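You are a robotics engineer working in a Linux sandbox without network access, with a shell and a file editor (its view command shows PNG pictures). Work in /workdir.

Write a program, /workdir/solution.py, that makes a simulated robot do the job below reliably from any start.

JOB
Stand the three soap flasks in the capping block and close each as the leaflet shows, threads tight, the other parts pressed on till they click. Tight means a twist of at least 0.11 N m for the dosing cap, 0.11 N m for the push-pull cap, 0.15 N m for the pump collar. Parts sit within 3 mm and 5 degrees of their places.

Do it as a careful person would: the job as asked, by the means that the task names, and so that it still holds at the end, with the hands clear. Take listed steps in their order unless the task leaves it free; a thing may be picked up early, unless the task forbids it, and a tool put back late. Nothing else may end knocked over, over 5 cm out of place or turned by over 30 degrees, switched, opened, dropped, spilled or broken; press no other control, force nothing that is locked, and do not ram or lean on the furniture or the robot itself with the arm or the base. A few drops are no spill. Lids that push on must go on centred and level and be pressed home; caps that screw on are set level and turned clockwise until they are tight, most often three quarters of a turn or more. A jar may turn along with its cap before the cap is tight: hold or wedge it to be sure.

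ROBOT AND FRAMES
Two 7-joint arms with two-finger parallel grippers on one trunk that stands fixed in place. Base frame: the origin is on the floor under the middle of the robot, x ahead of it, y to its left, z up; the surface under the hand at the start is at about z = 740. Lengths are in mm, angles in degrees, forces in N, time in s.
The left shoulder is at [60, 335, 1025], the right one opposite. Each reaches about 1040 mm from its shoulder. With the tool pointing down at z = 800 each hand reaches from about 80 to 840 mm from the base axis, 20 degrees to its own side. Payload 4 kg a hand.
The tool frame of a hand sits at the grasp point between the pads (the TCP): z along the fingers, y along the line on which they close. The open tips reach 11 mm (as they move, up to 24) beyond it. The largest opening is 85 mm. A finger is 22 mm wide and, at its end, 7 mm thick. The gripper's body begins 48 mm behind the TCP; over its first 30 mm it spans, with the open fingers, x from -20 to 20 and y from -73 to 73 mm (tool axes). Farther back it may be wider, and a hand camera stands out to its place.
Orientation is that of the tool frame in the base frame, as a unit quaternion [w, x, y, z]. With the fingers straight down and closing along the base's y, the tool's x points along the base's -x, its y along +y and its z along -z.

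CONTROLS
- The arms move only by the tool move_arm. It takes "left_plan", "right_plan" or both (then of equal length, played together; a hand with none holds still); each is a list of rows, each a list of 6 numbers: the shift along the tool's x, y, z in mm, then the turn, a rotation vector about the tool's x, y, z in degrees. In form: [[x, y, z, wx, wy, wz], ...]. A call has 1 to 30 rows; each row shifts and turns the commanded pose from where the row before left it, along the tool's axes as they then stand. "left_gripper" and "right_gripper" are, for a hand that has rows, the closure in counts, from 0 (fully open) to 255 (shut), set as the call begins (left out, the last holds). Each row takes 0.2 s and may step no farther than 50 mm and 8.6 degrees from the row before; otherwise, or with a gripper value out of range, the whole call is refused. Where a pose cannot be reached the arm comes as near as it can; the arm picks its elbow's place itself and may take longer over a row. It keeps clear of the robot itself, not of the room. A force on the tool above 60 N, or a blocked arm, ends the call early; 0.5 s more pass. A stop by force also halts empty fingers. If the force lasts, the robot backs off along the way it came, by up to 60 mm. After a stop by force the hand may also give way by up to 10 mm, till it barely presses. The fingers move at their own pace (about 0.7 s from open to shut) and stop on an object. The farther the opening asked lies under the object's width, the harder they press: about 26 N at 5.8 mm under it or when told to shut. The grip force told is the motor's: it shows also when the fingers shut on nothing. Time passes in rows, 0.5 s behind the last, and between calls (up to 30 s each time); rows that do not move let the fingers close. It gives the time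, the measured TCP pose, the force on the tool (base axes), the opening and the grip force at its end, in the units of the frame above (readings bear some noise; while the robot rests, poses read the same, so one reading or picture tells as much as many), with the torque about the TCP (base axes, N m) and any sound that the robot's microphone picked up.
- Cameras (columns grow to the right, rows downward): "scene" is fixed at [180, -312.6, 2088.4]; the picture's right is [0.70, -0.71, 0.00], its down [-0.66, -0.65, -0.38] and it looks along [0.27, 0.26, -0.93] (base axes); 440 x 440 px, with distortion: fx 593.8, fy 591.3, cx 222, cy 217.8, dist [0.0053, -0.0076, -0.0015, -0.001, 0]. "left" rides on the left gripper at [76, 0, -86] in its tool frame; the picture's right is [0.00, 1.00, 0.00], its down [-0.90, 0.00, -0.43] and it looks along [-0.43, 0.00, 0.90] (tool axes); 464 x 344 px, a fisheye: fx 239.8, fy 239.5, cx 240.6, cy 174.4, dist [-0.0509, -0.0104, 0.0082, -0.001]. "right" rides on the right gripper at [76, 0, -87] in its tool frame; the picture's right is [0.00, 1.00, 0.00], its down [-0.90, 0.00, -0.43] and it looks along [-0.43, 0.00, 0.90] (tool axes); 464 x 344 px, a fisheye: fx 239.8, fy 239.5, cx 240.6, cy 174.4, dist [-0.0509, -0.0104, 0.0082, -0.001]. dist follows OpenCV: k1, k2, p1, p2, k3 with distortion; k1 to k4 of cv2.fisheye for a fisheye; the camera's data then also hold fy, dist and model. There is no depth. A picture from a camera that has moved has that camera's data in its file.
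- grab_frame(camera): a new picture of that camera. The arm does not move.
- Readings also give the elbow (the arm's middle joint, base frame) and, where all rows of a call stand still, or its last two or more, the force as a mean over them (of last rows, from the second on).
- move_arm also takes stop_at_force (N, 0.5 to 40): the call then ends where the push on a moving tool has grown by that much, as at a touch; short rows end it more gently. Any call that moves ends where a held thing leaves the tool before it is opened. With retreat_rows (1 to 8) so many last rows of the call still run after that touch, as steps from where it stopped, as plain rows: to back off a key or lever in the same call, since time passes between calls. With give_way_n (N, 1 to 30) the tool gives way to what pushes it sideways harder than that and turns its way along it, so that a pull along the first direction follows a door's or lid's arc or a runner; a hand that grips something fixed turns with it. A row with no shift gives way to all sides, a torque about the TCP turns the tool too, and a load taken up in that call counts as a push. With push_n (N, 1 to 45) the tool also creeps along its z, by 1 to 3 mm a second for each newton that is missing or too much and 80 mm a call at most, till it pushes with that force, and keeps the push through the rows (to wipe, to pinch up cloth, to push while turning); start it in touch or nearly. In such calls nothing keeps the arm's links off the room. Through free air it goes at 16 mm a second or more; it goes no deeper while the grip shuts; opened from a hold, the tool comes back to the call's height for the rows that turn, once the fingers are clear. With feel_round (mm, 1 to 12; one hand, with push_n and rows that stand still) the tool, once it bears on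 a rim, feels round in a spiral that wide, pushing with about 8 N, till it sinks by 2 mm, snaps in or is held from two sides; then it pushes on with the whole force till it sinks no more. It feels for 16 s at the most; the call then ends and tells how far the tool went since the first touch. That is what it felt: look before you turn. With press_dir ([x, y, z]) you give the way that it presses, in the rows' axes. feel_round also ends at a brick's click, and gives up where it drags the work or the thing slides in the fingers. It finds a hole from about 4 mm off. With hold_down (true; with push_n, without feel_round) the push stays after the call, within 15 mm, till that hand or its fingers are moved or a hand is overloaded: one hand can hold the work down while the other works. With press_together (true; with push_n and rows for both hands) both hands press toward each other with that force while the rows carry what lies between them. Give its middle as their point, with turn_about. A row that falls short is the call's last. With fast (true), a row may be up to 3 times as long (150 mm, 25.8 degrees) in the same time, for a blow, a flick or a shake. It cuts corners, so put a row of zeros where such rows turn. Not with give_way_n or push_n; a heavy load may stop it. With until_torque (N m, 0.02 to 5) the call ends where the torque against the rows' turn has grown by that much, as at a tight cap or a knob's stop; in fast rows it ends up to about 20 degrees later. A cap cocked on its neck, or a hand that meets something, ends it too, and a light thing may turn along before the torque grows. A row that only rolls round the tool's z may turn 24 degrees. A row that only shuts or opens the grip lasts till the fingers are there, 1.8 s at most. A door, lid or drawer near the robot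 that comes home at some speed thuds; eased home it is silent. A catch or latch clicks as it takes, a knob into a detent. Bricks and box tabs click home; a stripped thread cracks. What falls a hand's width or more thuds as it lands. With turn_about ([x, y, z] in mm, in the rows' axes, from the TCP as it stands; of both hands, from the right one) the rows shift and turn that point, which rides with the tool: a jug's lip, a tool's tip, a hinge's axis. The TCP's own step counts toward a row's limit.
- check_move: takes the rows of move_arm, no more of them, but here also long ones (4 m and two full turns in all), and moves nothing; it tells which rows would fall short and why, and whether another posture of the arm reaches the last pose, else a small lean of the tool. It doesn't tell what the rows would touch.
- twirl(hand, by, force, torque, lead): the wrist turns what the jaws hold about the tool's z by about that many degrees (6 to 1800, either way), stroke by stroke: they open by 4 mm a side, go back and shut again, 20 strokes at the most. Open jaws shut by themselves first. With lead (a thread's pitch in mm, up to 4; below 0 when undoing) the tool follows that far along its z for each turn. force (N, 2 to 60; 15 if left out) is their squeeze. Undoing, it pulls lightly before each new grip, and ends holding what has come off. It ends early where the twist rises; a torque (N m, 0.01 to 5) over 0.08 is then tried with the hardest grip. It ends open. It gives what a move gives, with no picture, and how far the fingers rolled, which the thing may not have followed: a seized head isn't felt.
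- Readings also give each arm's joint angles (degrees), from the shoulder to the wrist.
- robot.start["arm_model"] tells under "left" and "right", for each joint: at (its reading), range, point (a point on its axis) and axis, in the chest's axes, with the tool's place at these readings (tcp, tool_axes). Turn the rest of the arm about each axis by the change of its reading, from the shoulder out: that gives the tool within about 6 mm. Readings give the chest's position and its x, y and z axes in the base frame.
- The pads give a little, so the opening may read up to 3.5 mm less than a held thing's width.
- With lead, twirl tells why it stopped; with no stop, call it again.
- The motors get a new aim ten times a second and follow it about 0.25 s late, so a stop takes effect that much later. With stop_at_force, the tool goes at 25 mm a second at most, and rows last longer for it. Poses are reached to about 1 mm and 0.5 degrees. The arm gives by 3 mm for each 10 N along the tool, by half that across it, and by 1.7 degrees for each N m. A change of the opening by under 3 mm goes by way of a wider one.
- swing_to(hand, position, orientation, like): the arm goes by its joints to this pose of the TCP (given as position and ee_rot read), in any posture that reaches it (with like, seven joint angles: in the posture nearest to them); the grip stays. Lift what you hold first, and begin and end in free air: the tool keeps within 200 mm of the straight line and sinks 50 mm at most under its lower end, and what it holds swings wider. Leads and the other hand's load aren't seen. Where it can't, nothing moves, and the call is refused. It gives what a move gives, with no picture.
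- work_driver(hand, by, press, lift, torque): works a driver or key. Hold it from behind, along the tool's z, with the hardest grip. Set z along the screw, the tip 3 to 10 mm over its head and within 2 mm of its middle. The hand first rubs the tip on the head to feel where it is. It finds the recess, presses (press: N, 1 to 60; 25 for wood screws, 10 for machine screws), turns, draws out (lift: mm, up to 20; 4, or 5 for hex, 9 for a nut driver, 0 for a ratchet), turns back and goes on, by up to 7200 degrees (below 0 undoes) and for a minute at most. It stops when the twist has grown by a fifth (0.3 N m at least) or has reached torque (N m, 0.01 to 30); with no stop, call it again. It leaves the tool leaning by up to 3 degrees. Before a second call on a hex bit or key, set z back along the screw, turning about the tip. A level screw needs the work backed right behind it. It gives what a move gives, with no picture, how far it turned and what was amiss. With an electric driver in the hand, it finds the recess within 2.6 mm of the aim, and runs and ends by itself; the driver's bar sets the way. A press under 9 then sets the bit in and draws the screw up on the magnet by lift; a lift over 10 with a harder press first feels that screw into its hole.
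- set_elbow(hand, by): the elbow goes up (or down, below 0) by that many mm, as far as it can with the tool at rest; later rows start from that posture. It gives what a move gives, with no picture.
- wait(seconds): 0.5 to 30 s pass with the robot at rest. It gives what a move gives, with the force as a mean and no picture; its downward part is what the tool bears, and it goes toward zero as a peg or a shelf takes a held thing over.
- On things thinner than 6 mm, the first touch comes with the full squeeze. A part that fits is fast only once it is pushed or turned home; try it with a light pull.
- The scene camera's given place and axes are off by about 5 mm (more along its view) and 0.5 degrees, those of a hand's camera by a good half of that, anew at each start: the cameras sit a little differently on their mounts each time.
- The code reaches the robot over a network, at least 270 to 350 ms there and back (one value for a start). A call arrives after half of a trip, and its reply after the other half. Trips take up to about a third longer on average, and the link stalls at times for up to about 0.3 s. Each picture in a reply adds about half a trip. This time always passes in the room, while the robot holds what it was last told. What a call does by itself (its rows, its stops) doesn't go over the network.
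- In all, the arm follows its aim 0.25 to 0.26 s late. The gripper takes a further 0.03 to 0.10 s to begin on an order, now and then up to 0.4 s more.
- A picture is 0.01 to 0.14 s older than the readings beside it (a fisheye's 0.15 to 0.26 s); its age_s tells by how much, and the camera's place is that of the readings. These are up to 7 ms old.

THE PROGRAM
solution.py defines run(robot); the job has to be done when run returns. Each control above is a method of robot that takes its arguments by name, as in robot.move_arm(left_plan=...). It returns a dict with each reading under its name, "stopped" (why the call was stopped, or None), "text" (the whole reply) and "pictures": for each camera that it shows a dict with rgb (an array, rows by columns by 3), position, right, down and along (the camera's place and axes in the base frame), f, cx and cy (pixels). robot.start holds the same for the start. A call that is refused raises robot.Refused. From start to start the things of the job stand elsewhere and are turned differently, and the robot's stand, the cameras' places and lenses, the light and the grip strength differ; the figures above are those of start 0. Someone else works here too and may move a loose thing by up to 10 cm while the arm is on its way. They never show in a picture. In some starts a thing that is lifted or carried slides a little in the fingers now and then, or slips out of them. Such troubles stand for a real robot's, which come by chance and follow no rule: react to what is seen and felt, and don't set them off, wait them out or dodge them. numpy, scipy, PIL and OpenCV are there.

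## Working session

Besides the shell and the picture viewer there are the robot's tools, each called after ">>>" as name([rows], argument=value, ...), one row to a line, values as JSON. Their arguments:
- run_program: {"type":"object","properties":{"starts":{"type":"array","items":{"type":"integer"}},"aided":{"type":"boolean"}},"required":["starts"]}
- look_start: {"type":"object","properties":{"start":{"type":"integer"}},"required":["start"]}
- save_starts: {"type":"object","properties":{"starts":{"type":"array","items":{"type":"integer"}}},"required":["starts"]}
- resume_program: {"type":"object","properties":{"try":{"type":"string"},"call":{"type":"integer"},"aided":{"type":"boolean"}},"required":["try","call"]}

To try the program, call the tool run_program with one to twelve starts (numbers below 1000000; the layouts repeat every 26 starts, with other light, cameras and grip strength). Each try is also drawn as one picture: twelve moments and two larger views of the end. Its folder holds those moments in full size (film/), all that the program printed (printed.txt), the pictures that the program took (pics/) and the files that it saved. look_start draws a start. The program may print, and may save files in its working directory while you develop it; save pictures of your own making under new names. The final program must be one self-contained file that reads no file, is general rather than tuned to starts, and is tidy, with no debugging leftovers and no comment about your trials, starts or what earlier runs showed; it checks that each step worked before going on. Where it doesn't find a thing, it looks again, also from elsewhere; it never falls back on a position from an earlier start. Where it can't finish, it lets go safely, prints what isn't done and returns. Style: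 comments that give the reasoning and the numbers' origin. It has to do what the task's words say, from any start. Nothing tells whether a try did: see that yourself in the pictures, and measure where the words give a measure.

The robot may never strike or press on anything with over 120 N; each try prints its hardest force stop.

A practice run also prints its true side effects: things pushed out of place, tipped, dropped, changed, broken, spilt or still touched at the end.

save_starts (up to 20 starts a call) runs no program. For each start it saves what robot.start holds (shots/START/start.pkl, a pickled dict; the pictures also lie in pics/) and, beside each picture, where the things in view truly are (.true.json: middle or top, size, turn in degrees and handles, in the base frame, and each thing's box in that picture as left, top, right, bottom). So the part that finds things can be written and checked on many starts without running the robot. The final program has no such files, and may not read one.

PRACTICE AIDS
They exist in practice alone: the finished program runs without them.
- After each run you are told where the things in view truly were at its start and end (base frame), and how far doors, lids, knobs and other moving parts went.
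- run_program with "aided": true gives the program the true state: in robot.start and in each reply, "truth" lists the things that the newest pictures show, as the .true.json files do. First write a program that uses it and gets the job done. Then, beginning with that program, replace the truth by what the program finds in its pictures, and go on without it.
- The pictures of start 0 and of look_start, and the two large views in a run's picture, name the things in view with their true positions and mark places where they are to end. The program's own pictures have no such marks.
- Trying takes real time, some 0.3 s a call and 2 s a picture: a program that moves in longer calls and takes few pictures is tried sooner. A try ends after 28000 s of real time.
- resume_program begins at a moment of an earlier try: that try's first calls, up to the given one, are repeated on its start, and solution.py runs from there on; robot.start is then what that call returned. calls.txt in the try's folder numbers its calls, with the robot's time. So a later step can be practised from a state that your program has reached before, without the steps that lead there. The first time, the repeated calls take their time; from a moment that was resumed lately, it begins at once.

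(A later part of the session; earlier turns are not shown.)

```bash
cd /workdir && ls -la . src dev && cat src/a_head.py src/b_things.py
```

```text
.:
total 44
drwxr-xr-x  8 agent agent  4096 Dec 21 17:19 .
drwxr-xr-x 22 root  root   4096 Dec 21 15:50 ..
drwxr-xr-x  2 agent agent  4096 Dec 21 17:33 dev
drwxr-xr-x  2 agent agent  4096 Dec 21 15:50 pics
drwxr-xr-x 43 agent agent  4096 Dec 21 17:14 runs
drwxr-xr-x 28 agent agent  4096 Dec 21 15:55 shots
-rw-r--r--  1 agent agent 11273 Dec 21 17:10 solution.py
drwxr-xr-x  2 agent agent  4096 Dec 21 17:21 src
drwxr-xr-x  3 agent agent  4096 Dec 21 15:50 start0

dev:
total 8692
drwxr-xr-x 2 agent agent    4096 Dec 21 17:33 .
drwxr-xr-x 8 agent agent    4096 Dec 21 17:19 ..
-rw-r--r-- 1 agent agent  688774 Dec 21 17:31 a.png
-rw-r--r-- 1 agent agent 1117502 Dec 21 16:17 b.png
-rw-r--r-- 1 agent agent    6173 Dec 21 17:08 base.py
-rw-r--r-- 1 agent agent     720 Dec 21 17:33 cal1.py
-rw-r--r-- 1 agent agent    1849 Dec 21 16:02 cam.py
-rw-r--r-- 1 agent agent     665 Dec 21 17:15 data.py
-rw-r--r-- 1 agent agent    2283 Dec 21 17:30 dims.py
-rw-r--r-- 1 agent agent    2451 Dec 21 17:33 ev1.py
-rw-r--r-- 1 agent agent    3168 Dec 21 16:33 exp.py
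-rw-r--r-- 1 agent agent    1433 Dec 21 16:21 model.py
-rw-r--r-- 1 agent agent    1086 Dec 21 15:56 mont.py
-rw-r--r-- 1 agent agent    4979 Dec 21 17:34 mounts.pkl
-rw-r--r-- 1 agent agent     571 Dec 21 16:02 o.py
-rw-r--r-- 1 agent agent     137 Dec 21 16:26 pl.sh
-rw-r--r-- 1 agent agent   46047 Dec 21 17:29 prof
-rw-r--r-- 1 agent agent    1784 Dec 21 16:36 run1.py
-rw-r--r-- 1 agent agent    1883 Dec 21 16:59 run2.py
-rw-r--r-- 1 agent agent     499 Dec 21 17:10 run3.py
-rw-r--r-- 1 agent agent 2342567 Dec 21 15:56 scene0.png
-rw-r--r-- 1 agent agent 2377111 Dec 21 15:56 scene1.png
-rw-r--r-- 1 agent agent 2155850 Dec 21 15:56 scene2.png
-rw-r--r-- 1 agent agent   72902 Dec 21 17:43 scenes.pkl
-rw-r--r-- 1 agent agent    1805 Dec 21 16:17 show.py
-rw-r--r-- 1 agent agent    2201 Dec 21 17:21 vis.py

src:
total 52
drwxr-xr-x 2 agent agent  4096 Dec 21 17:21 .
drwxr-xr-x 8 agent agent  4096 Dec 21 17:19 ..
-rw-r--r-- 1 agent agent  1761 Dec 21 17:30 a_head.py
-rw-r--r-- 1 agent agent  5568 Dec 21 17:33 b_things.py
-rw-r--r-- 1 agent agent 16614 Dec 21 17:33 c_vision.py
-rw-r--r-- 1 agent agent  8473 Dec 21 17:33 d_scene.py
"""Stand three soap flasks in the capping block and close them as the leaflet shows.

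Lengths are in mm, angles in degrees, forces in N, torques in N m.
"""
from itertools import permutations

import cv2
import numpy as np
from scipy.optimize import least_squares
from scipy.spatial.transform import Rotation

# ---------------------------------------------------------------- geometry

UP = np.array([0.0, 0.0, 1.0])
EYE = np.eye(3)
DOWN = np.diag([-1.0, 1.0, -1.0])  # fingers down, closing along the base's y


def turn(vector):
    """Rotation matrix of a rotation vector in degrees."""
    return cv2.Rodrigues(np.radians(np.array(vector, float)))[0]


def turn_vector(R):
    return Rotation.from_matrix(R).as_rotvec(degrees=True)


def yawed(angle):
    return turn([0, 0, angle])


def tool(yaw, lean=0.0):
    """Hand pointing down. With yaw 0 its camera is on the robot's side; lean > 0 lifts the camera."""
    return yawed(yaw) @ turn([0, lean, 0]) @ DOWN


def unit(v):
    return v / (np.sqrt(np.einsum('...i,...i', v, v))[..., None] + 1e-12)


def wrap(angle):
    return (np.asarray(angle) + 180) % 360 - 180


def heading(v):
    return float(np.degrees(np.arctan2(v[1], v[0])))


def angle_between(a, b):
    return float(np.degrees(np.arccos(np.clip(unit(a) @ unit(b), -1, 1))))


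def ramp(x, zero, one):
    return np.clip((x - zero) / (one - zero), 0, 1)


def corners(low, high):
    return np.array([[x, y, z] for x in (low[0], high[0]) for y in (low[1], high[1]) for z in (low[2], high[2])], float)


def box_distance(X, low, high):
    gaps = [np.maximum(a - X[..., i], X[..., i] - b) for i, (a, b) in enumerate(zip(low, high))]
    return np.sqrt(sum(np.maximum(gap, 0) ** 2 for gap in gaps)) + np.minimum(np.maximum.reduce(gaps), 0)


# ---------------------------------------------------------------- the things

TABLE = 740.0  # height of the bench top, from the task


class Shape:
    """A solid as a union of convex pieces. Its origin is the middle of its base, z is its axis."""

    def __init__(self, colour, pieces):
        self.colour = colour
        self.pieces = pieces
        self.points = np.vstack(pieces)
        self.bounds = self.points.min(0), self.points.max(0)
        self.piece_bounds = [(piece.min(0), piece.max(0)) for piece in pieces]
        self.height = self.points[:, 2].max()
        self.radius = np.hypot(self.points[:, 0], self.points[:, 1]).max()
        self.girth = self.points[:, 1].max()  # the radius, leaving out a spout


def rings(*sections, at=(0, 0)):
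    """Convex piece spanned by circles, each given as (height, radius)."""
    a = np.radians(np.arange(0, 360, 15))
    return np.vstack([np.c_[at[0] + r * np.cos(a), at[1] + r * np.sin(a), np.full(len(a), h)] for h, r in sections])


def ovals(*sections):
    """Convex piece spanned by superellipses, each given as (height, half length, half width, exponent)."""
    a = np.radians(np.arange(5, 360, 10))
    c, s = np.cos(a), np.sin(a)
    return np.vstack([np.c_[x * np.sign(c) * np.abs(c) ** (2 / n), y * np.sign(s) * np.abs(s) ** (2 / n),
                            np.full(len(a), h)] for h, x, y, n in sections])


def flask_shape(colour, neck):
    body = ovals((0, 26, 16.3, 4.2), (85, 26, 16.8, 4.2), (94, 22.8, 16.8, 3), (103, neck, neck, 2))
    return Shape(colour, [body, rings((103, neck), (120, neck))])


SPOUT = rings((0, 3), (31.5, 3)) @ turn([0, 90, 0]).T + [0, 0, 19.5]
SHAPES = {
    'blue flask': flask_shape('blue', 14.5),
    'green flask': flask_shape('green', 11),
    'pink flask': flask_shape('pink', 11.7),
    'insert': Shape('orange', [rings((0, 10.3), (9, 10.3)), rings((9, 13), (11, 13)), rings((11, 8), (27, 7))]),
    'dosing cap': Shape('red', [rings((0, 17.5), (38, 18), (40, 16))]),
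    'push-pull cap': Shape('yellow', [rings((0, 15.3), (16.5, 15.3)), rings((16, 10.5), (21, 10.5)),
                                      rings((21, 4.3), (36, 4.3))]),
    'nozzle': Shape('navy', [rings((0, 8.6), (16.5, 9.2), (18, 7.8))]),
    'dust cover': Shape('mint', [rings((0, 13), (27, 13.8), (29, 12))]),
    'collar': Shape('black', [rings((0, 16.5), (16.5, 16.5), (18, 15))]),
    'pump head': Shape('white', [rings((17.5, 12.5), (24, 12.5)), SPOUT]),
    'pump': Shape('white', [rings((85, 12.5), (87, 12.5)), rings((87, 7), (102, 7)), rings((102, 4), (116, 4))]),
    'tube': Shape('black', [rings((0, 10), (88, 10))]),
    'ring': Shape('black', [rings((0, 16.5), (12, 16.5))]),
    'peg': Shape('black', [rings((0, 4), (16, 4))]),
    'board': Shape('wood', [corners((-105, -100, 0), (105, 100, 10))]),
    'block': Shape('block', [corners((-35.7, -126.5, 0), (35.7, 126.5, 36))]),
    'leaflet': Shape('paper', [np.array([[x, y, z] for y in (-210, 210) for x, z in ((0, 0), (140, 265))], float)]),
}
PITCH, POCKET_FLOOR = 84.2, 8.0  # spacing of the block's pockets, and their floor over the bench
ON_BOARD = {'tube': (68, -62, 10), 'peg': (0, -62, 10), 'ring': (-66, 62, 10)}
SHEET = np.array([-0.883, 0, 0.469])  # the leaflet's normal: it leans back by 28 degrees
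CUPS = ('dosing cap', 'nozzle', 'dust cover', 'collar')  # their outline is the same either way up
FLASKS = ('blue flask', 'green flask', 'pink flask')
PARTS = ('insert', 'dosing cap', 'push-pull cap', 'nozzle', 'dust cover', 'collar', 'pump head')


class Thing:
    def __init__(self, name, p, R=EYE):
        self.name, self.shape = name, SHAPES[name]
        self.p, self.R = np.array(p, float), np.array(R, float)
        self.match = 0.0  # how well its outline agreed with the pictures, 0 to 1

    def moved(self, p=None, R=None):
        return Thing(self.name, self.p if p is None else p, self.R if R is None else R)

    def nudged(self, change):
        """Shifted by the first three numbers and turned about its middle by the last three."""
        Q, middle = turn(change[3:]), self.middle
        return self.moved(middle + change[:3] + Q @ (self.p - middle), Q @ self.R)

    def at(self, local):
        return np.asarray(local, float) @ self.R.T + self.p

    @property
    def middle(self):
        return self.at([0, 0, self.shape.height / 2])

    @property
    def tilt(self):
        return angle_between(self.R[:, 2], UP)

    def distance(self, X):
        """Signed distance of the points X from the thing's hull."""
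        L, shape = (X - self.p) @ self.R, self.shape
        if self.name == 'leaflet':
            # Its foot plate and prop fill the space behind it.
            return np.maximum(box_distance(L, (0, -210, 0), (193, 210, 265)), L @ SHEET)
        if self.name == 'block':
            solid = np.minimum(box_distance(L, *shape.bounds), box_distance(L, (-14, -150, 0), (14, 150, 8)))
            L = L - np.clip(np.round(L[..., 1:2] / PITCH), -1, 1) * [0, PITCH, 0]
            return np.maximum(solid, -box_distance(L, (-17.7, -27, POCKET_FLOOR), (17.7, 27, 200)))
        if self.name == 'board':
            return box_distance(L, *shape.bounds)
        nearest, r = np.inf, np.hypot(L[..., 0], L[..., 1])
        for low, high in shape.piece_bounds:
            if np.allclose(low[:2], -high[0]):
                piece = box_distance(np.stack([r, L[..., 2]], -1), (-high[0], low[2]), (high[0], high[2]))
            else:
                piece = box_distance(L, low, high)
            nearest = np.minimum(nearest, piece)
        return nearest
```

```bash
cd /workdir && cat src/c_vision.py
```

```text
# ---------------------------------------------------------------- pictures

def tip_reach(opening):
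    """How far the fingertips stand beyond the TCP; the linkage draws them back as it opens."""
    return float(np.interp(opening, [18, 32, 45, 58, 72, 85], [24, 23.3, 22, 19.7, 16.2, 11]))


def finger_boxes(opening):
    """Pad, backing and knuckle of both fingers, as (low, high) corners in the tool frame."""
    w, tip = opening / 2, tip_reach(opening)
    right = [((-11, w, tip - 38), (11, w + 7.5, tip)),
             ((-11, w, tip - 40), (11, w + 13, tip - 7)),
             ((-15, w, tip - 58), (15, w + 30, tip - 38))]
    return right + [((a[0], -b[1], a[2]), (b[0], -a[1], b[2])) for a, b in right]


# Hue, its tolerance and the saturation at the rim of each plastic, once the bench is balanced to grey.
COLOURS = {'blue': (216, 16, 0.14), 'green': (125, 13, 0.13), 'pink': (341, 12, 0.12),
           'orange': (22, 7, 0.55), 'red': (357, 9, 0.40), 'yellow': (47, 8, 0.48),
           'navy': (220, 18, 0.30), 'mint': (146, 11, 0.20), 'wood': (32, 9, 0.25)}


class Camera:
    """A hand's camera: its lens, its colour cast and the correction of its mounting."""

    def __init__(self, picture):
        self.focal = np.array([picture['f'], picture['fy']])
        self.centre = np.array([picture['cx'], picture['cy']])
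        self.dist = np.array(picture['dist'], float)
        self.cast = np.ones(3)
        self.mount = np.zeros(6)  # shift and turn in the camera's own axes
        rows, columns = picture['rgb'].shape[:2]
        uv = (np.dstack(np.meshgrid(np.arange(columns), np.arange(rows))) - self.centre) / self.focal
        radius = np.linalg.norm(uv, axis=2)
        angles = np.linspace(0, 1.5, 300)
        off_axis = np.interp(radius, self.bent(angles), angles)
        self.rays = np.dstack([unit(uv) * np.sin(off_axis)[..., None], np.cos(off_axis)])
        self.lit = radius < 1.0  # the fisheye's corners are black

    def bent(self, angle):
        return angle * np.polyval(np.r_[self.dist[::-1], 1], angle ** 2)

    def pixels(self, local):
        angle = np.minimum(np.arctan2(np.hypot(local[..., 0], local[..., 1]), local[..., 2]), 1.4)
        return self.centre + self.focal * unit(local[..., :2]) * self.bent(angle)[..., None]


class View:
    """One picture of a hand's camera, with the pose and the opening that the hand had."""

    def __init__(self, camera, picture, hand_p, hand_R, opening):
        self.camera, self.rgb = camera, picture['rgb'].astype(np.float32)
        self.given_p = np.array(picture['position'], float)
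        self.given_R = np.c_[picture['right'], picture['down'], picture['along']]
        self.hand_p, self.hand_R, self.opening = hand_p, hand_R, opening
        self.maps = {}
        self.clear = camera.lit & ~self.gripper_mask()

    def pose(self, mount=None):
        mount = self.camera.mount if mount is None else mount
        return self.given_p + self.given_R @ mount[:3], self.given_R @ turn(mount[3:])

    def pixels(self, X):
        p, R = self.pose()
        return self.camera.pixels((X - p) @ R)

    def gripper_mask(self):
        # 1.5 mm of margin for the mounting error; the linkage runs from the knuckles to the palm.
        boxes = [corners(np.subtract(a, 1.5), np.add(b, 1.5)) for a, b in finger_boxes(self.opening)]
        w, z = self.opening / 2, tip_reach(self.opening) - 42
        for side in (1, -1):
            knuckle, root = corners((-21, w - 8, z - 10), (21, w + 32, z)), corners((-21, 0, -85), (21, 76, -62))
            boxes.append(np.vstack([knuckle, root]) * [1, side, 1])
        boxes.append(corners((-38, -40, -105), (38, 40, -68)))
        mask = np.zeros(self.rgb.shape[:2], np.uint8)
        for box in boxes:
            # Midpoints too, since the fisheye bends straight edges.
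            points = ((box[:, None] + box[None]) / 2).reshape(-1, 3) @ self.hand_R.T + self.hand_p
            cv2.fillConvexPoly(mask, cv2.convexHull(self.pixels(points).round().astype(np.int32)), 1)
        return mask > 0

    def covered_by(self, leaflet):
        """The pixels that show the leaflet, whose drawings have the parts' own colours."""
        if 'leaflet' not in self.maps:
            eye, R = self.pose()
            eye, rays = (eye - leaflet.p) @ leaflet.R, self.camera.rays @ (R.T @ leaflet.R)
            reach = -(eye @ SHEET) / np.minimum(rays @ SHEET, -1e-6)
            hit = eye + rays * reach[..., None]
            self.maps['leaflet'] = (np.abs(hit[..., 1]) < 212) & (hit[..., 2] > 0) & (hit[..., 2] < 268)
        return self.maps['leaflet']

    def sample(self, image, X):
        """The image's values where the points X appear, and whether they are in plain sight."""
        u, v = np.moveaxis(self.pixels(X).round().astype(int), -1, 0)
        rows, columns = self.clear.shape
        inside = (u >= 0) & (u < columns) & (v >= 0) & (v < rows)
        u, v = np.clip(u, 0, columns - 1), np.clip(v, 0, rows - 1)
        return image[v, u], inside & self.clear[v, u]

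    def likeness(self, colour):
        """For each pixel, from 0 to 1: how much it looks like that colour."""
        if 'hsv' not in self.maps:
            self.maps['hsv'] = cv2.split(cv2.cvtColor(self.rgb / self.camera.cast.astype(np.float32), cv2.COLOR_RGB2HSV))
        if colour not in self.maps:
            hue, saturation, value = self.maps['hsv']
            if colour in COLOURS:
                middle, tolerance, rim = COLOURS[colour]
                like = ramp(180 - np.abs(np.abs(hue - middle) - 180), 1.3 * tolerance, 0.7 * tolerance)
                like *= ramp(saturation, rim - 0.1, rim + 0.1) * ramp(value, 15, 30)
            elif colour == 'block':
                like = ramp(saturation, 0.15, 0.35)
            elif colour == 'paper':
                level, ok = self.sample(value, bench_plane(TABLE)[10:-30:3, 35:-30:3])
                # Sunlit bench and walls are bright too, but only the leaflet has thin dark lines all over.
                paper = cv2.morphologyEx(value, cv2.MORPH_CLOSE, np.ones((7, 7))) + 1
                like = ramp(paper / np.median(level[ok]), 1.0, 1.25) * ramp(saturation, 0.35, 0.25)
                lines = cv2.blur(ramp(1 - value / paper, 0.1, 0.2) * like * self.clear, (41, 41))
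                like *= ramp(lines, 0.01, 0.03)
            else:
                # Black and white are told by the brightness against the surroundings, as the arm's shadow halves it.
                ratio = value / self.surroundings(value)
                if colour == 'black':
                    like = ramp(ratio, 0.75, 0.45) * ramp(saturation * ratio, 0.3, 0.2)
                else:
                    like = ramp(ratio, 1.1, 1.35) * ramp(saturation, 0.25, 0.12)
            self.maps[colour] = like.astype(np.float32)
        return self.maps[colour]

    def surroundings(self, value):
        small = np.where(self.clear, value, np.median(value[self.clear]))[::4, ::4]
        small = cv2.medianBlur(np.clip(small, 1, 255).astype(np.uint8), 21)
        return cv2.resize(small, value.shape[::-1]).astype(np.float32)


BENCH_X, BENCH_Y, CELL = np.arange(280, 1080, 4.0), np.arange(-600, 680, 4.0), 4.0


def bench_plane(z):
    return np.stack(np.broadcast_arrays(BENCH_X[:, None], BENCH_Y[None], z), -1).astype(float)


def balance(camera, views):
    """The bench is grey and fills most of the survey, so its median colour is the camera's cast."""
    seen = [view.sample(view.rgb, bench_plane(TABLE)[10:-30:3, 35:-30:3]) for view in views]
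    colours = np.vstack([rgb[ok] for rgb, ok in seen]) + 1
    camera.cast = np.median(colours / colours.mean(1, keepdims=True), 0)


def vote(views, colour, z, leaflet=None):
    """Map of the bench at height z: the share of the views that show the colour there."""
    plane = bench_plane(z)
    total, count = 0.0, 0.5
    for view in views:
        like, ok = view.sample(view.likeness(colour), plane)
        if leaflet is not None:
            ok &= ~view.sample(view.covered_by(leaflet), plane)[0]
        total, count = total + like * ok, count + ok
    return (total / count).astype(np.float32)


def peaks(score, count, apart):
    score, found = score.copy(), []
    for _ in range(count):
        i, j = np.unravel_index(np.argmax(score), score.shape)
        found.append((float(score[i, j]), np.array([BENCH_X[i], BENCH_Y[j]])))
        cv2.circle(score, (int(j), int(i)), int(apart / CELL), -9, -1)
    return found


def slab_score(votes, half_x, half_y, yaw, shift=0.0, behind=True, border=16):
    """Mean vote within a turned rectangle less the mean vote in a border round it."""
    n = int((np.hypot(half_x + abs(shift), half_y) + border) / CELL) + 1
    grid = np.stack(np.broadcast_arrays(*np.ogrid[-n:n + 1, -n:n + 1], 0), -1) * CELL @ yawed(yaw)
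    outside = np.maximum(np.abs(grid[..., 0] - shift) - half_x, np.abs(grid[..., 1]) - half_y)
    inner, outer = outside <= 0, (outside > 0) & (outside <= border)
    if not behind:
        outer &= grid[..., 0] < shift + half_x
    return cv2.filter2D(votes, -1, inner / inner.sum() - outer / outer.sum(), borderType=cv2.BORDER_CONSTANT)


class Outline:
    """The pixels of one view that lie near a thing's outline, in mm on a plane through the thing."""

    def __init__(self, view, thing, softness, others=()):
        camera = view.camera
        self.view, (self.eye, R) = view, view.pose()
        sight = thing.at(thing.shape.points.mean(0)) - self.eye
        self.range, along = np.linalg.norm(sight), unit(sight)
        across = unit(np.cross(R[:, 1], along))
        self.axes = np.c_[across, np.cross(along, across), along]
        self.pixel = self.range / camera.focal[0]
        self.soft = max(softness, 0.7 * self.pixel)
        self.usable = False
        points = thing.at(thing.shape.points)
        if np.min(unit(points - self.eye) @ along) < 0.3 or along @ R[:, 2] < 0.45:
            return
        uv = view.pixels(np.vstack([points, (points + points[::-1]) / 2]))
        margin = 5 * self.soft / self.pixel + 0.1 * np.ptp(uv, axis=0).max()
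        low, high = np.maximum(uv.min(0) - margin, 0).astype(int), np.maximum(uv.max(0) + margin, 0).astype(int)
        stride = int(1 + np.sqrt(np.prod(high - low) / 8000))
        window = np.s_[low[1]:high[1]:stride, low[0]:high[0]:stride]
        clear = view.clear[window]
        rays, like = camera.rays[window][clear] @ R.T, view.likeness(thing.shape.colour)[window][clear]
        self.xy = self.flat(rays)
        distance = self.distance(thing)
        band = np.flatnonzero(np.abs(distance) < 4 * self.soft)
        if len(band) > 500:
            band = band[np.linspace(0, len(band) - 1, 500).astype(int)]
        steps, extent = np.arange(self.range - 4, 40, -5.0)[:70], np.abs(self.xy[band]).max(initial=0) * 1.4
        for other in others:
            near = steps[other.distance(self.eye + along * steps[:, None]) < extent]
            if len(near) and len(band):
                band = band[other.distance(self.eye + rays[band] * near[:, None, None]).min(0) > 1.5]
        self.xy, self.like, distance = self.xy[band], like[band], distance[band]
        if len(band) < 25:
            return
        # Only an outline that is seen on at least half of its round tells where the thing is.
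        sectors = (np.arctan2(self.xy[:, 1], self.xy[:, 0]) * 6 / np.pi // 1)[distance > 0]
        self.share = len(set(sectors)) / 12
        self.usable = self.share >= 0.5 and np.sum(distance < 0) > 8

    def flat(self, directions):
        local = directions @ self.axes
        return local[:, :2] * (self.range / np.maximum(local[:, 2:], 1e-3))

    def distance(self, thing):
        """Signed distance of the pixels from the thing's silhouette."""
        nearest = np.inf
        for piece in thing.shape.pieces:
            points = self.flat(thing.at(piece) - self.eye)
            hull = points[cv2.convexHull(points.astype(np.float32), returnPoints=False)[:, 0]]
            normals = unit(np.roll(hull, -1, 0) - hull)[:, ::-1] * [1, -1]
            nearest = np.minimum(nearest, (normals @ self.xy.T - np.sum(normals * hull, 1)[:, None]).max(0))
        return nearest

    def residual(self, thing, grown=0.0):
        cover = 0.5 - 0.5 * np.tanh((self.distance(thing) - grown * self.pixel) / (2 * self.soft))
        # This weight makes one view worth about a third of a pixel, on the scale of the priors.
        return (cover - self.like) * np.sqrt(500 * self.share / len(cover))

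    def match(self, thing):
        """The colour's share just inside the outline less its share just outside."""
        distance = self.distance(thing)
        inside, outside = distance < -0.5 * self.soft, distance > 0.5 * self.soft
        return self.like[inside].mean() - self.like[outside].mean() if inside.any() and outside.any() else 0.0


def fit(thing, views, spread, others=(), softness=(2.0, 0.0), axes=EYE):
    """Move the thing till its outline agrees with the views.

    spread: how far it may plausibly shift along and turn about the given axes; 0 holds it fast.
    """
    spread = np.array(spread, float)
    free = np.flatnonzero(spread)

    def placed(x):
        change = np.zeros(6)
        change[free] = x[:-1]
        return thing.nudged(np.r_[axes @ change[:3], axes @ change[3:]])

    # The last unknown is how much blur and the colour threshold swell the outline, in pixels.
    x, scale, outlines = np.zeros(len(free) + 1), np.r_[spread[free], 0.3], []
    for soft in softness:
        outlines = [o for o in (Outline(view, placed(x), soft, others) for view in views) if o.usable]
        if not outlines:
            return thing.moved()

        def residual(x):
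            guess = placed(x)
            return np.concatenate([o.residual(guess, x[-1]) for o in outlines] + [x / scale])

        for _ in range(8):
            r = residual(x)
            J = np.stack([(residual(x + step) - r) / 0.1 for step in 0.1 * np.eye(len(x))], 1)
            step = -np.linalg.solve(J.T @ J, J.T @ r)
            x = x + step * min(1, 8 / (np.abs(step).max() + 1e-9))
            if np.abs(step).max() < 0.05 + 0.1 * soft:
                break
    result = placed(x)
    result.match = float(sum(o.match(result) * o.share for o in outlines) / (sum(o.share for o in outlines) + 0.1))
    return result


def calibrate(things, views, softness, others=(), spread=(10, 10, 0, 0, 0, 10)):
    """Correct the cameras' mountings, and the things' places with them, till all views agree."""
    cameras = list({id(view.camera): view.camera for view in views}.values())
    size = 6 * (len(cameras) + len(things))
    # The mountings are off by about 3 mm and 0.3 degrees, says the task.
    scale = np.r_[np.tile([3, 3, 3, 0.4, 0.4, 0.4], len(cameras)), np.tile(np.maximum(spread, 1e-3), len(things))]
    for soft in softness:
        H, g = np.diag(scale ** -2.0), np.zeros(size)
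        g[:6 * len(cameras)] = np.concatenate([camera.mount for camera in cameras])
        g /= scale ** 2
        for i, thing in enumerate(things):
            screens = [other for other in others if other is not thing and other.name != 'board'
                       and other.distance(thing.middle) < 150]
            for view in views:
                outline = Outline(view, thing, soft, screens)
                if not outline.usable:
                    continue
                r = outline.residual(thing)
                J = np.stack([outline.residual(thing.nudged(step)) - r for step in 0.1 * np.eye(6)], 1) / 0.1
                swell = (outline.residual(thing, 0.1) - r) / 0.1
                swell /= np.sqrt(swell @ swell + 1)
                J, r = J - np.outer(swell, swell @ J), r - swell * (swell @ r)
                # A camera that shifts or turns sees what it would see if the thing moved the other way.
                eye, R = view.pose()
                link, j, k = np.zeros((6, size)), 6 * cameras.index(view.camera), 6 * (len(cameras) + i)
                link[:3, j:j + 3] = link[3:, j + 3:j + 6] = -R
                link[:3, j + 3:j + 6] = np.radians(np.cross(thing.middle - eye, R.T).T)
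                link[:, k:k + 6] = np.eye(6)
                weight = (0.02 + max(outline.match(thing), 0)) ** 2
                H += weight * link.T @ (J.T @ J) @ link
                g += weight * link.T @ (J.T @ r)
        step = -np.linalg.solve(H, g).reshape(-1, 6)
        for camera, change in zip(cameras, step):
            camera.mount = camera.mount + change
        for thing, change in zip(things, step[len(cameras):]):
            better = thing.nudged(change)
            thing.p, thing.R = better.p, better.R
```

```bash
cd /workdir && cat src/d_scene.py
```

```text
# ---------------------------------------------------------------- finding the things

STANDING, TURNING, FREE = (15, 15, 0, 0, 0, 0), (15, 15, 0, 0, 0, 30), (10, 10, 6, 25, 25, 25)


def best_of(things):
    return max(things, key=lambda thing: thing.match)


def nearest(views, thing, count=6):
    """The closest of the views that have the thing in sight."""
    seeing = [view for view in views if view.sample(view.clear, thing.middle)[1]]
    return sorted(seeing, key=lambda view: np.linalg.norm(view.given_p - thing.middle))[:count]


class Scene:
    """What is known of the bench: every thing's last seen pose."""

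    def __init__(self):
        self.things = {}
        self.pockets = {}  # flask name -> offset of its pocket along the block

    def __getitem__(self, name):
        return self.things[name]

    def others(self, *names):
        return [thing for name, thing in self.things.items() if name not in names]

    def screens(self, thing):
        """Things near enough to hide a part of this one. The board only ever lies under it."""
        return [other for other in self.others(thing.name, 'board') if other.distance(thing.middle) < 150]

    def floor(self, xy):
        """Height of what a small thing would stand on at this place."""
        heights = np.arange(TABLE + 40, TABLE, -0.5)
        column = np.c_[np.tile(xy[:2], (len(heights), 1)), heights]
        solid = np.min([self[name].distance(column) for name in ('block', 'board')], 0) <= 0
        return heights[solid].max() if solid.any() else TABLE

    def find_slab(self, views, name, votes):
        half_x, half_y, _ = SHAPES[name].bounds[1]
        _, xy, yaw = max((peaks(slab_score(votes, half_x, half_y, yaw), 1, 0)[0] + (yaw,) for yaw in range(-90, 90, 6)),
                         key=lambda found: found[0])
        return fit(Thing(name, [*xy, TABLE], yawed(yaw)), views, TURNING, softness=(4, 2))

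    def find_block(self, views):
        """The block, turned so that its labels face along its own -x, and the label of each pocket."""
        block = self.find_slab(views, 'block', vote(views, 'block', TABLE + 20))
        readings = []
        for side in (block, block.moved(R=block.R @ yawed(180))):
            facing = [view for view in views if (view.pose()[0] - side.p) @ side.R[:, 0] < -80]
            score = np.zeros((3, 3))
            for view in facing:
                for i, name in enumerate(FLASKS):
                    for j in range(3):
                        patch = side.at([[-35, (j - 1) * PITCH + y, z] for y in (-15, -5, 5, 15) for z in (14, 18, 22)])
                        like, ok = view.sample(view.likeness(SHAPES[name].colour), patch)
                        score[i, j] += np.mean(like * ok)
            order = max(permutations(range(3)), key=lambda order: score[range(3), order].sum())
            readings.append((score[range(3), order].sum(), side, order))
        strength, side, order = max(readings, key=lambda reading: reading[0])
        side.match = block.match if strength > 1 else 0.0
        self.pockets = {name: (j - 1) * PITCH for name, j in zip(FLASKS, order)}
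        return side

    def find_board(self, views):
        """The board is nearly square; the black tube and ring on it tell how it is turned."""
        votes = vote(views, 'wood', TABLE + 8) * (self['block'].distance(bench_plane(TABLE + 8)) > 20)
        board = self.find_slab(views, 'board', votes.astype(np.float32))

        def blackness(guess):
            tube = guess.at(np.array(ON_BOARD['tube']) + np.outer([10, 30, 50, 70], UP))
            return sum(np.sum(np.multiply(*view.sample(view.likeness('black'), tube))) for view in views)

        board = max((board.moved(R=board.R @ yawed(a)) for a in (0, 90, 180, 270)), key=blackness)
        return fit(board, views, TURNING, softness=(2, 0))

    def find_leaflet(self, views):
        """A bright sheet that rises from the bench, with bare bench before its foot."""
        low, high = vote(views, 'paper', TABLE + 10), vote(views, 'paper', TABLE + 120)
        found = [peaks(slab_score(low, 30, 210, yaw, shift=32, behind=False)
                       + slab_score(high, 20, 210, yaw, shift=70, behind=False), 1, 0)[0] + (yaw,)
                 for yaw in range(-40, 41, 4)]
        _, xy, yaw = max(found, key=lambda f: f[0])
        return fit(Thing('leaflet', [*xy, TABLE], yawed(yaw)), views, TURNING, softness=(6, 3))

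    def find_flask(self, views, name):
        colour = SHAPES[name].colour
        score = sum(vote(views, colour, TABLE + z) for z in (20, 50, 80, 105))
        score *= self['leaflet'].distance(bench_plane(TABLE + 60)) > 10
        guess = Thing(name, [*peaks(cv2.GaussianBlur(score, (0, 0), 2), 1, 0)[0][1], TABLE])
        views, screens = nearest(views, guess), self.screens(guess)
        guess = best_of([fit(guess.moved(R=yawed(yaw)), views, TURNING, screens, (3,)) for yaw in (0, 60, 120)])
        return fit(guess, views, TURNING, screens, (1.5, 0))

    def spot_part(self, views, name):
        """The likeliest place of a small part, taken as standing."""
        shape, z = SHAPES[name], TABLE + 5 + 0.6 * SHAPES[name].height
        votes, plane = vote(views, shape.colour, z, self['leaflet']), bench_plane(z)
        score = cv2.GaussianBlur(votes, (0, 0), 1.3) - cv2.GaussianBlur(votes, (0, 0), 6)
        for other in self.others(name, 'board'):
            # The board's black ring and tube look like the collar, so they get a wide berth.
            score[other.distance(plane - UP * 10 * (other.name == 'ring')) < (10 if other.shape.colour == shape.colour else 4)] = -1
        spots = peaks(score, 3, 25)
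        return best_of([self.standing(views, Thing(name, [*xy, self.floor(xy)]))
                        for strength, xy in spots if strength >= 0.4 * spots[0][0]] or [Thing(name, [*spots[0][1], TABLE])])

    def standing(self, views, guess):
        views, screens = nearest(views, guess), self.screens(guess)
        guess = fit(guess, views, STANDING, screens, (3, 1.5))
        guess.p[2] = self.floor(guess.p) + (0 if guess.tilt < 90 else guess.shape.height)
        if guess.name == 'pump head':
            guess = best_of([fit(guess.moved(R=yawed(yaw)), views, TURNING, screens, (1.5,)) for yaw in range(0, 360, 45)])
        return fit(guess, views, TURNING, screens, (0,))

    def settle(self, views, upright):
        """Decide whether a part stands, leans, lies or stands on its head."""
        views, screens, shape = nearest(views, upright), self.screens(upright), upright.shape
        middle = np.r_[upright.middle[:2], upright.p[2] + 0.85 * shape.girth]
        ends_alike = upright.name in CUPS
        attitudes = [yawed(yaw) @ turn([0, 90, 0]) for yaw in range(0, 180 if ends_alike else 360, 60)]
        if upright.name == 'pump head':
            attitudes = [R @ yawed(spout) for R in attitudes for spout in (-80, 80)]
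        if not ends_alike:
            attitudes.append(DOWN)
        guesses = [upright] + [upright.moved(middle - R[:, 2] * shape.height / 2, R) for R in attitudes]
        loose = fit(best_of([fit(guess, views, FREE, screens, (1.5,)) for guess in guesses]), views, FREE, screens, (0,))
        self.debug = upright, loose
        if loose.tilt > 10 and loose.match > upright.match + 0.03:
            upright = loose
        return self.open_end_down(views, upright) if ends_alike else upright

    def open_end_down(self, views, cup):
        return cup

    def survey(self, views):
        self.things['block'] = self.find_block(views)
        self.things['leaflet'] = self.find_leaflet(views)
        self.set_board(self.find_board(views))
        for name in FLASKS:
            self.things[name] = self.find_flask(views, name)
        for name in PARTS:
            self.things[name] = self.spot_part(views, name)
        marks = [thing for thing in self.others('leaflet', *ON_BOARD) if thing.match > 0.2]
        calibrate(marks, views, (2.5, 1.5, 0), self.others())
        self.set_board(self['board'])
        for name in PARTS:
            self.things[name] = self.settle(views, self.spot_part(views, name))
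        marks = [thing for thing in self.others('leaflet', *ON_BOARD) if thing.tilt < 1]
        calibrate(marks, views, (0, 0), self.others())
        self.set_board(self['board'])

    def set_board(self, board):
        self.things['board'] = board
        for name, place in ON_BOARD.items():
            self.things[name] = Thing(name, board.at(place))
```

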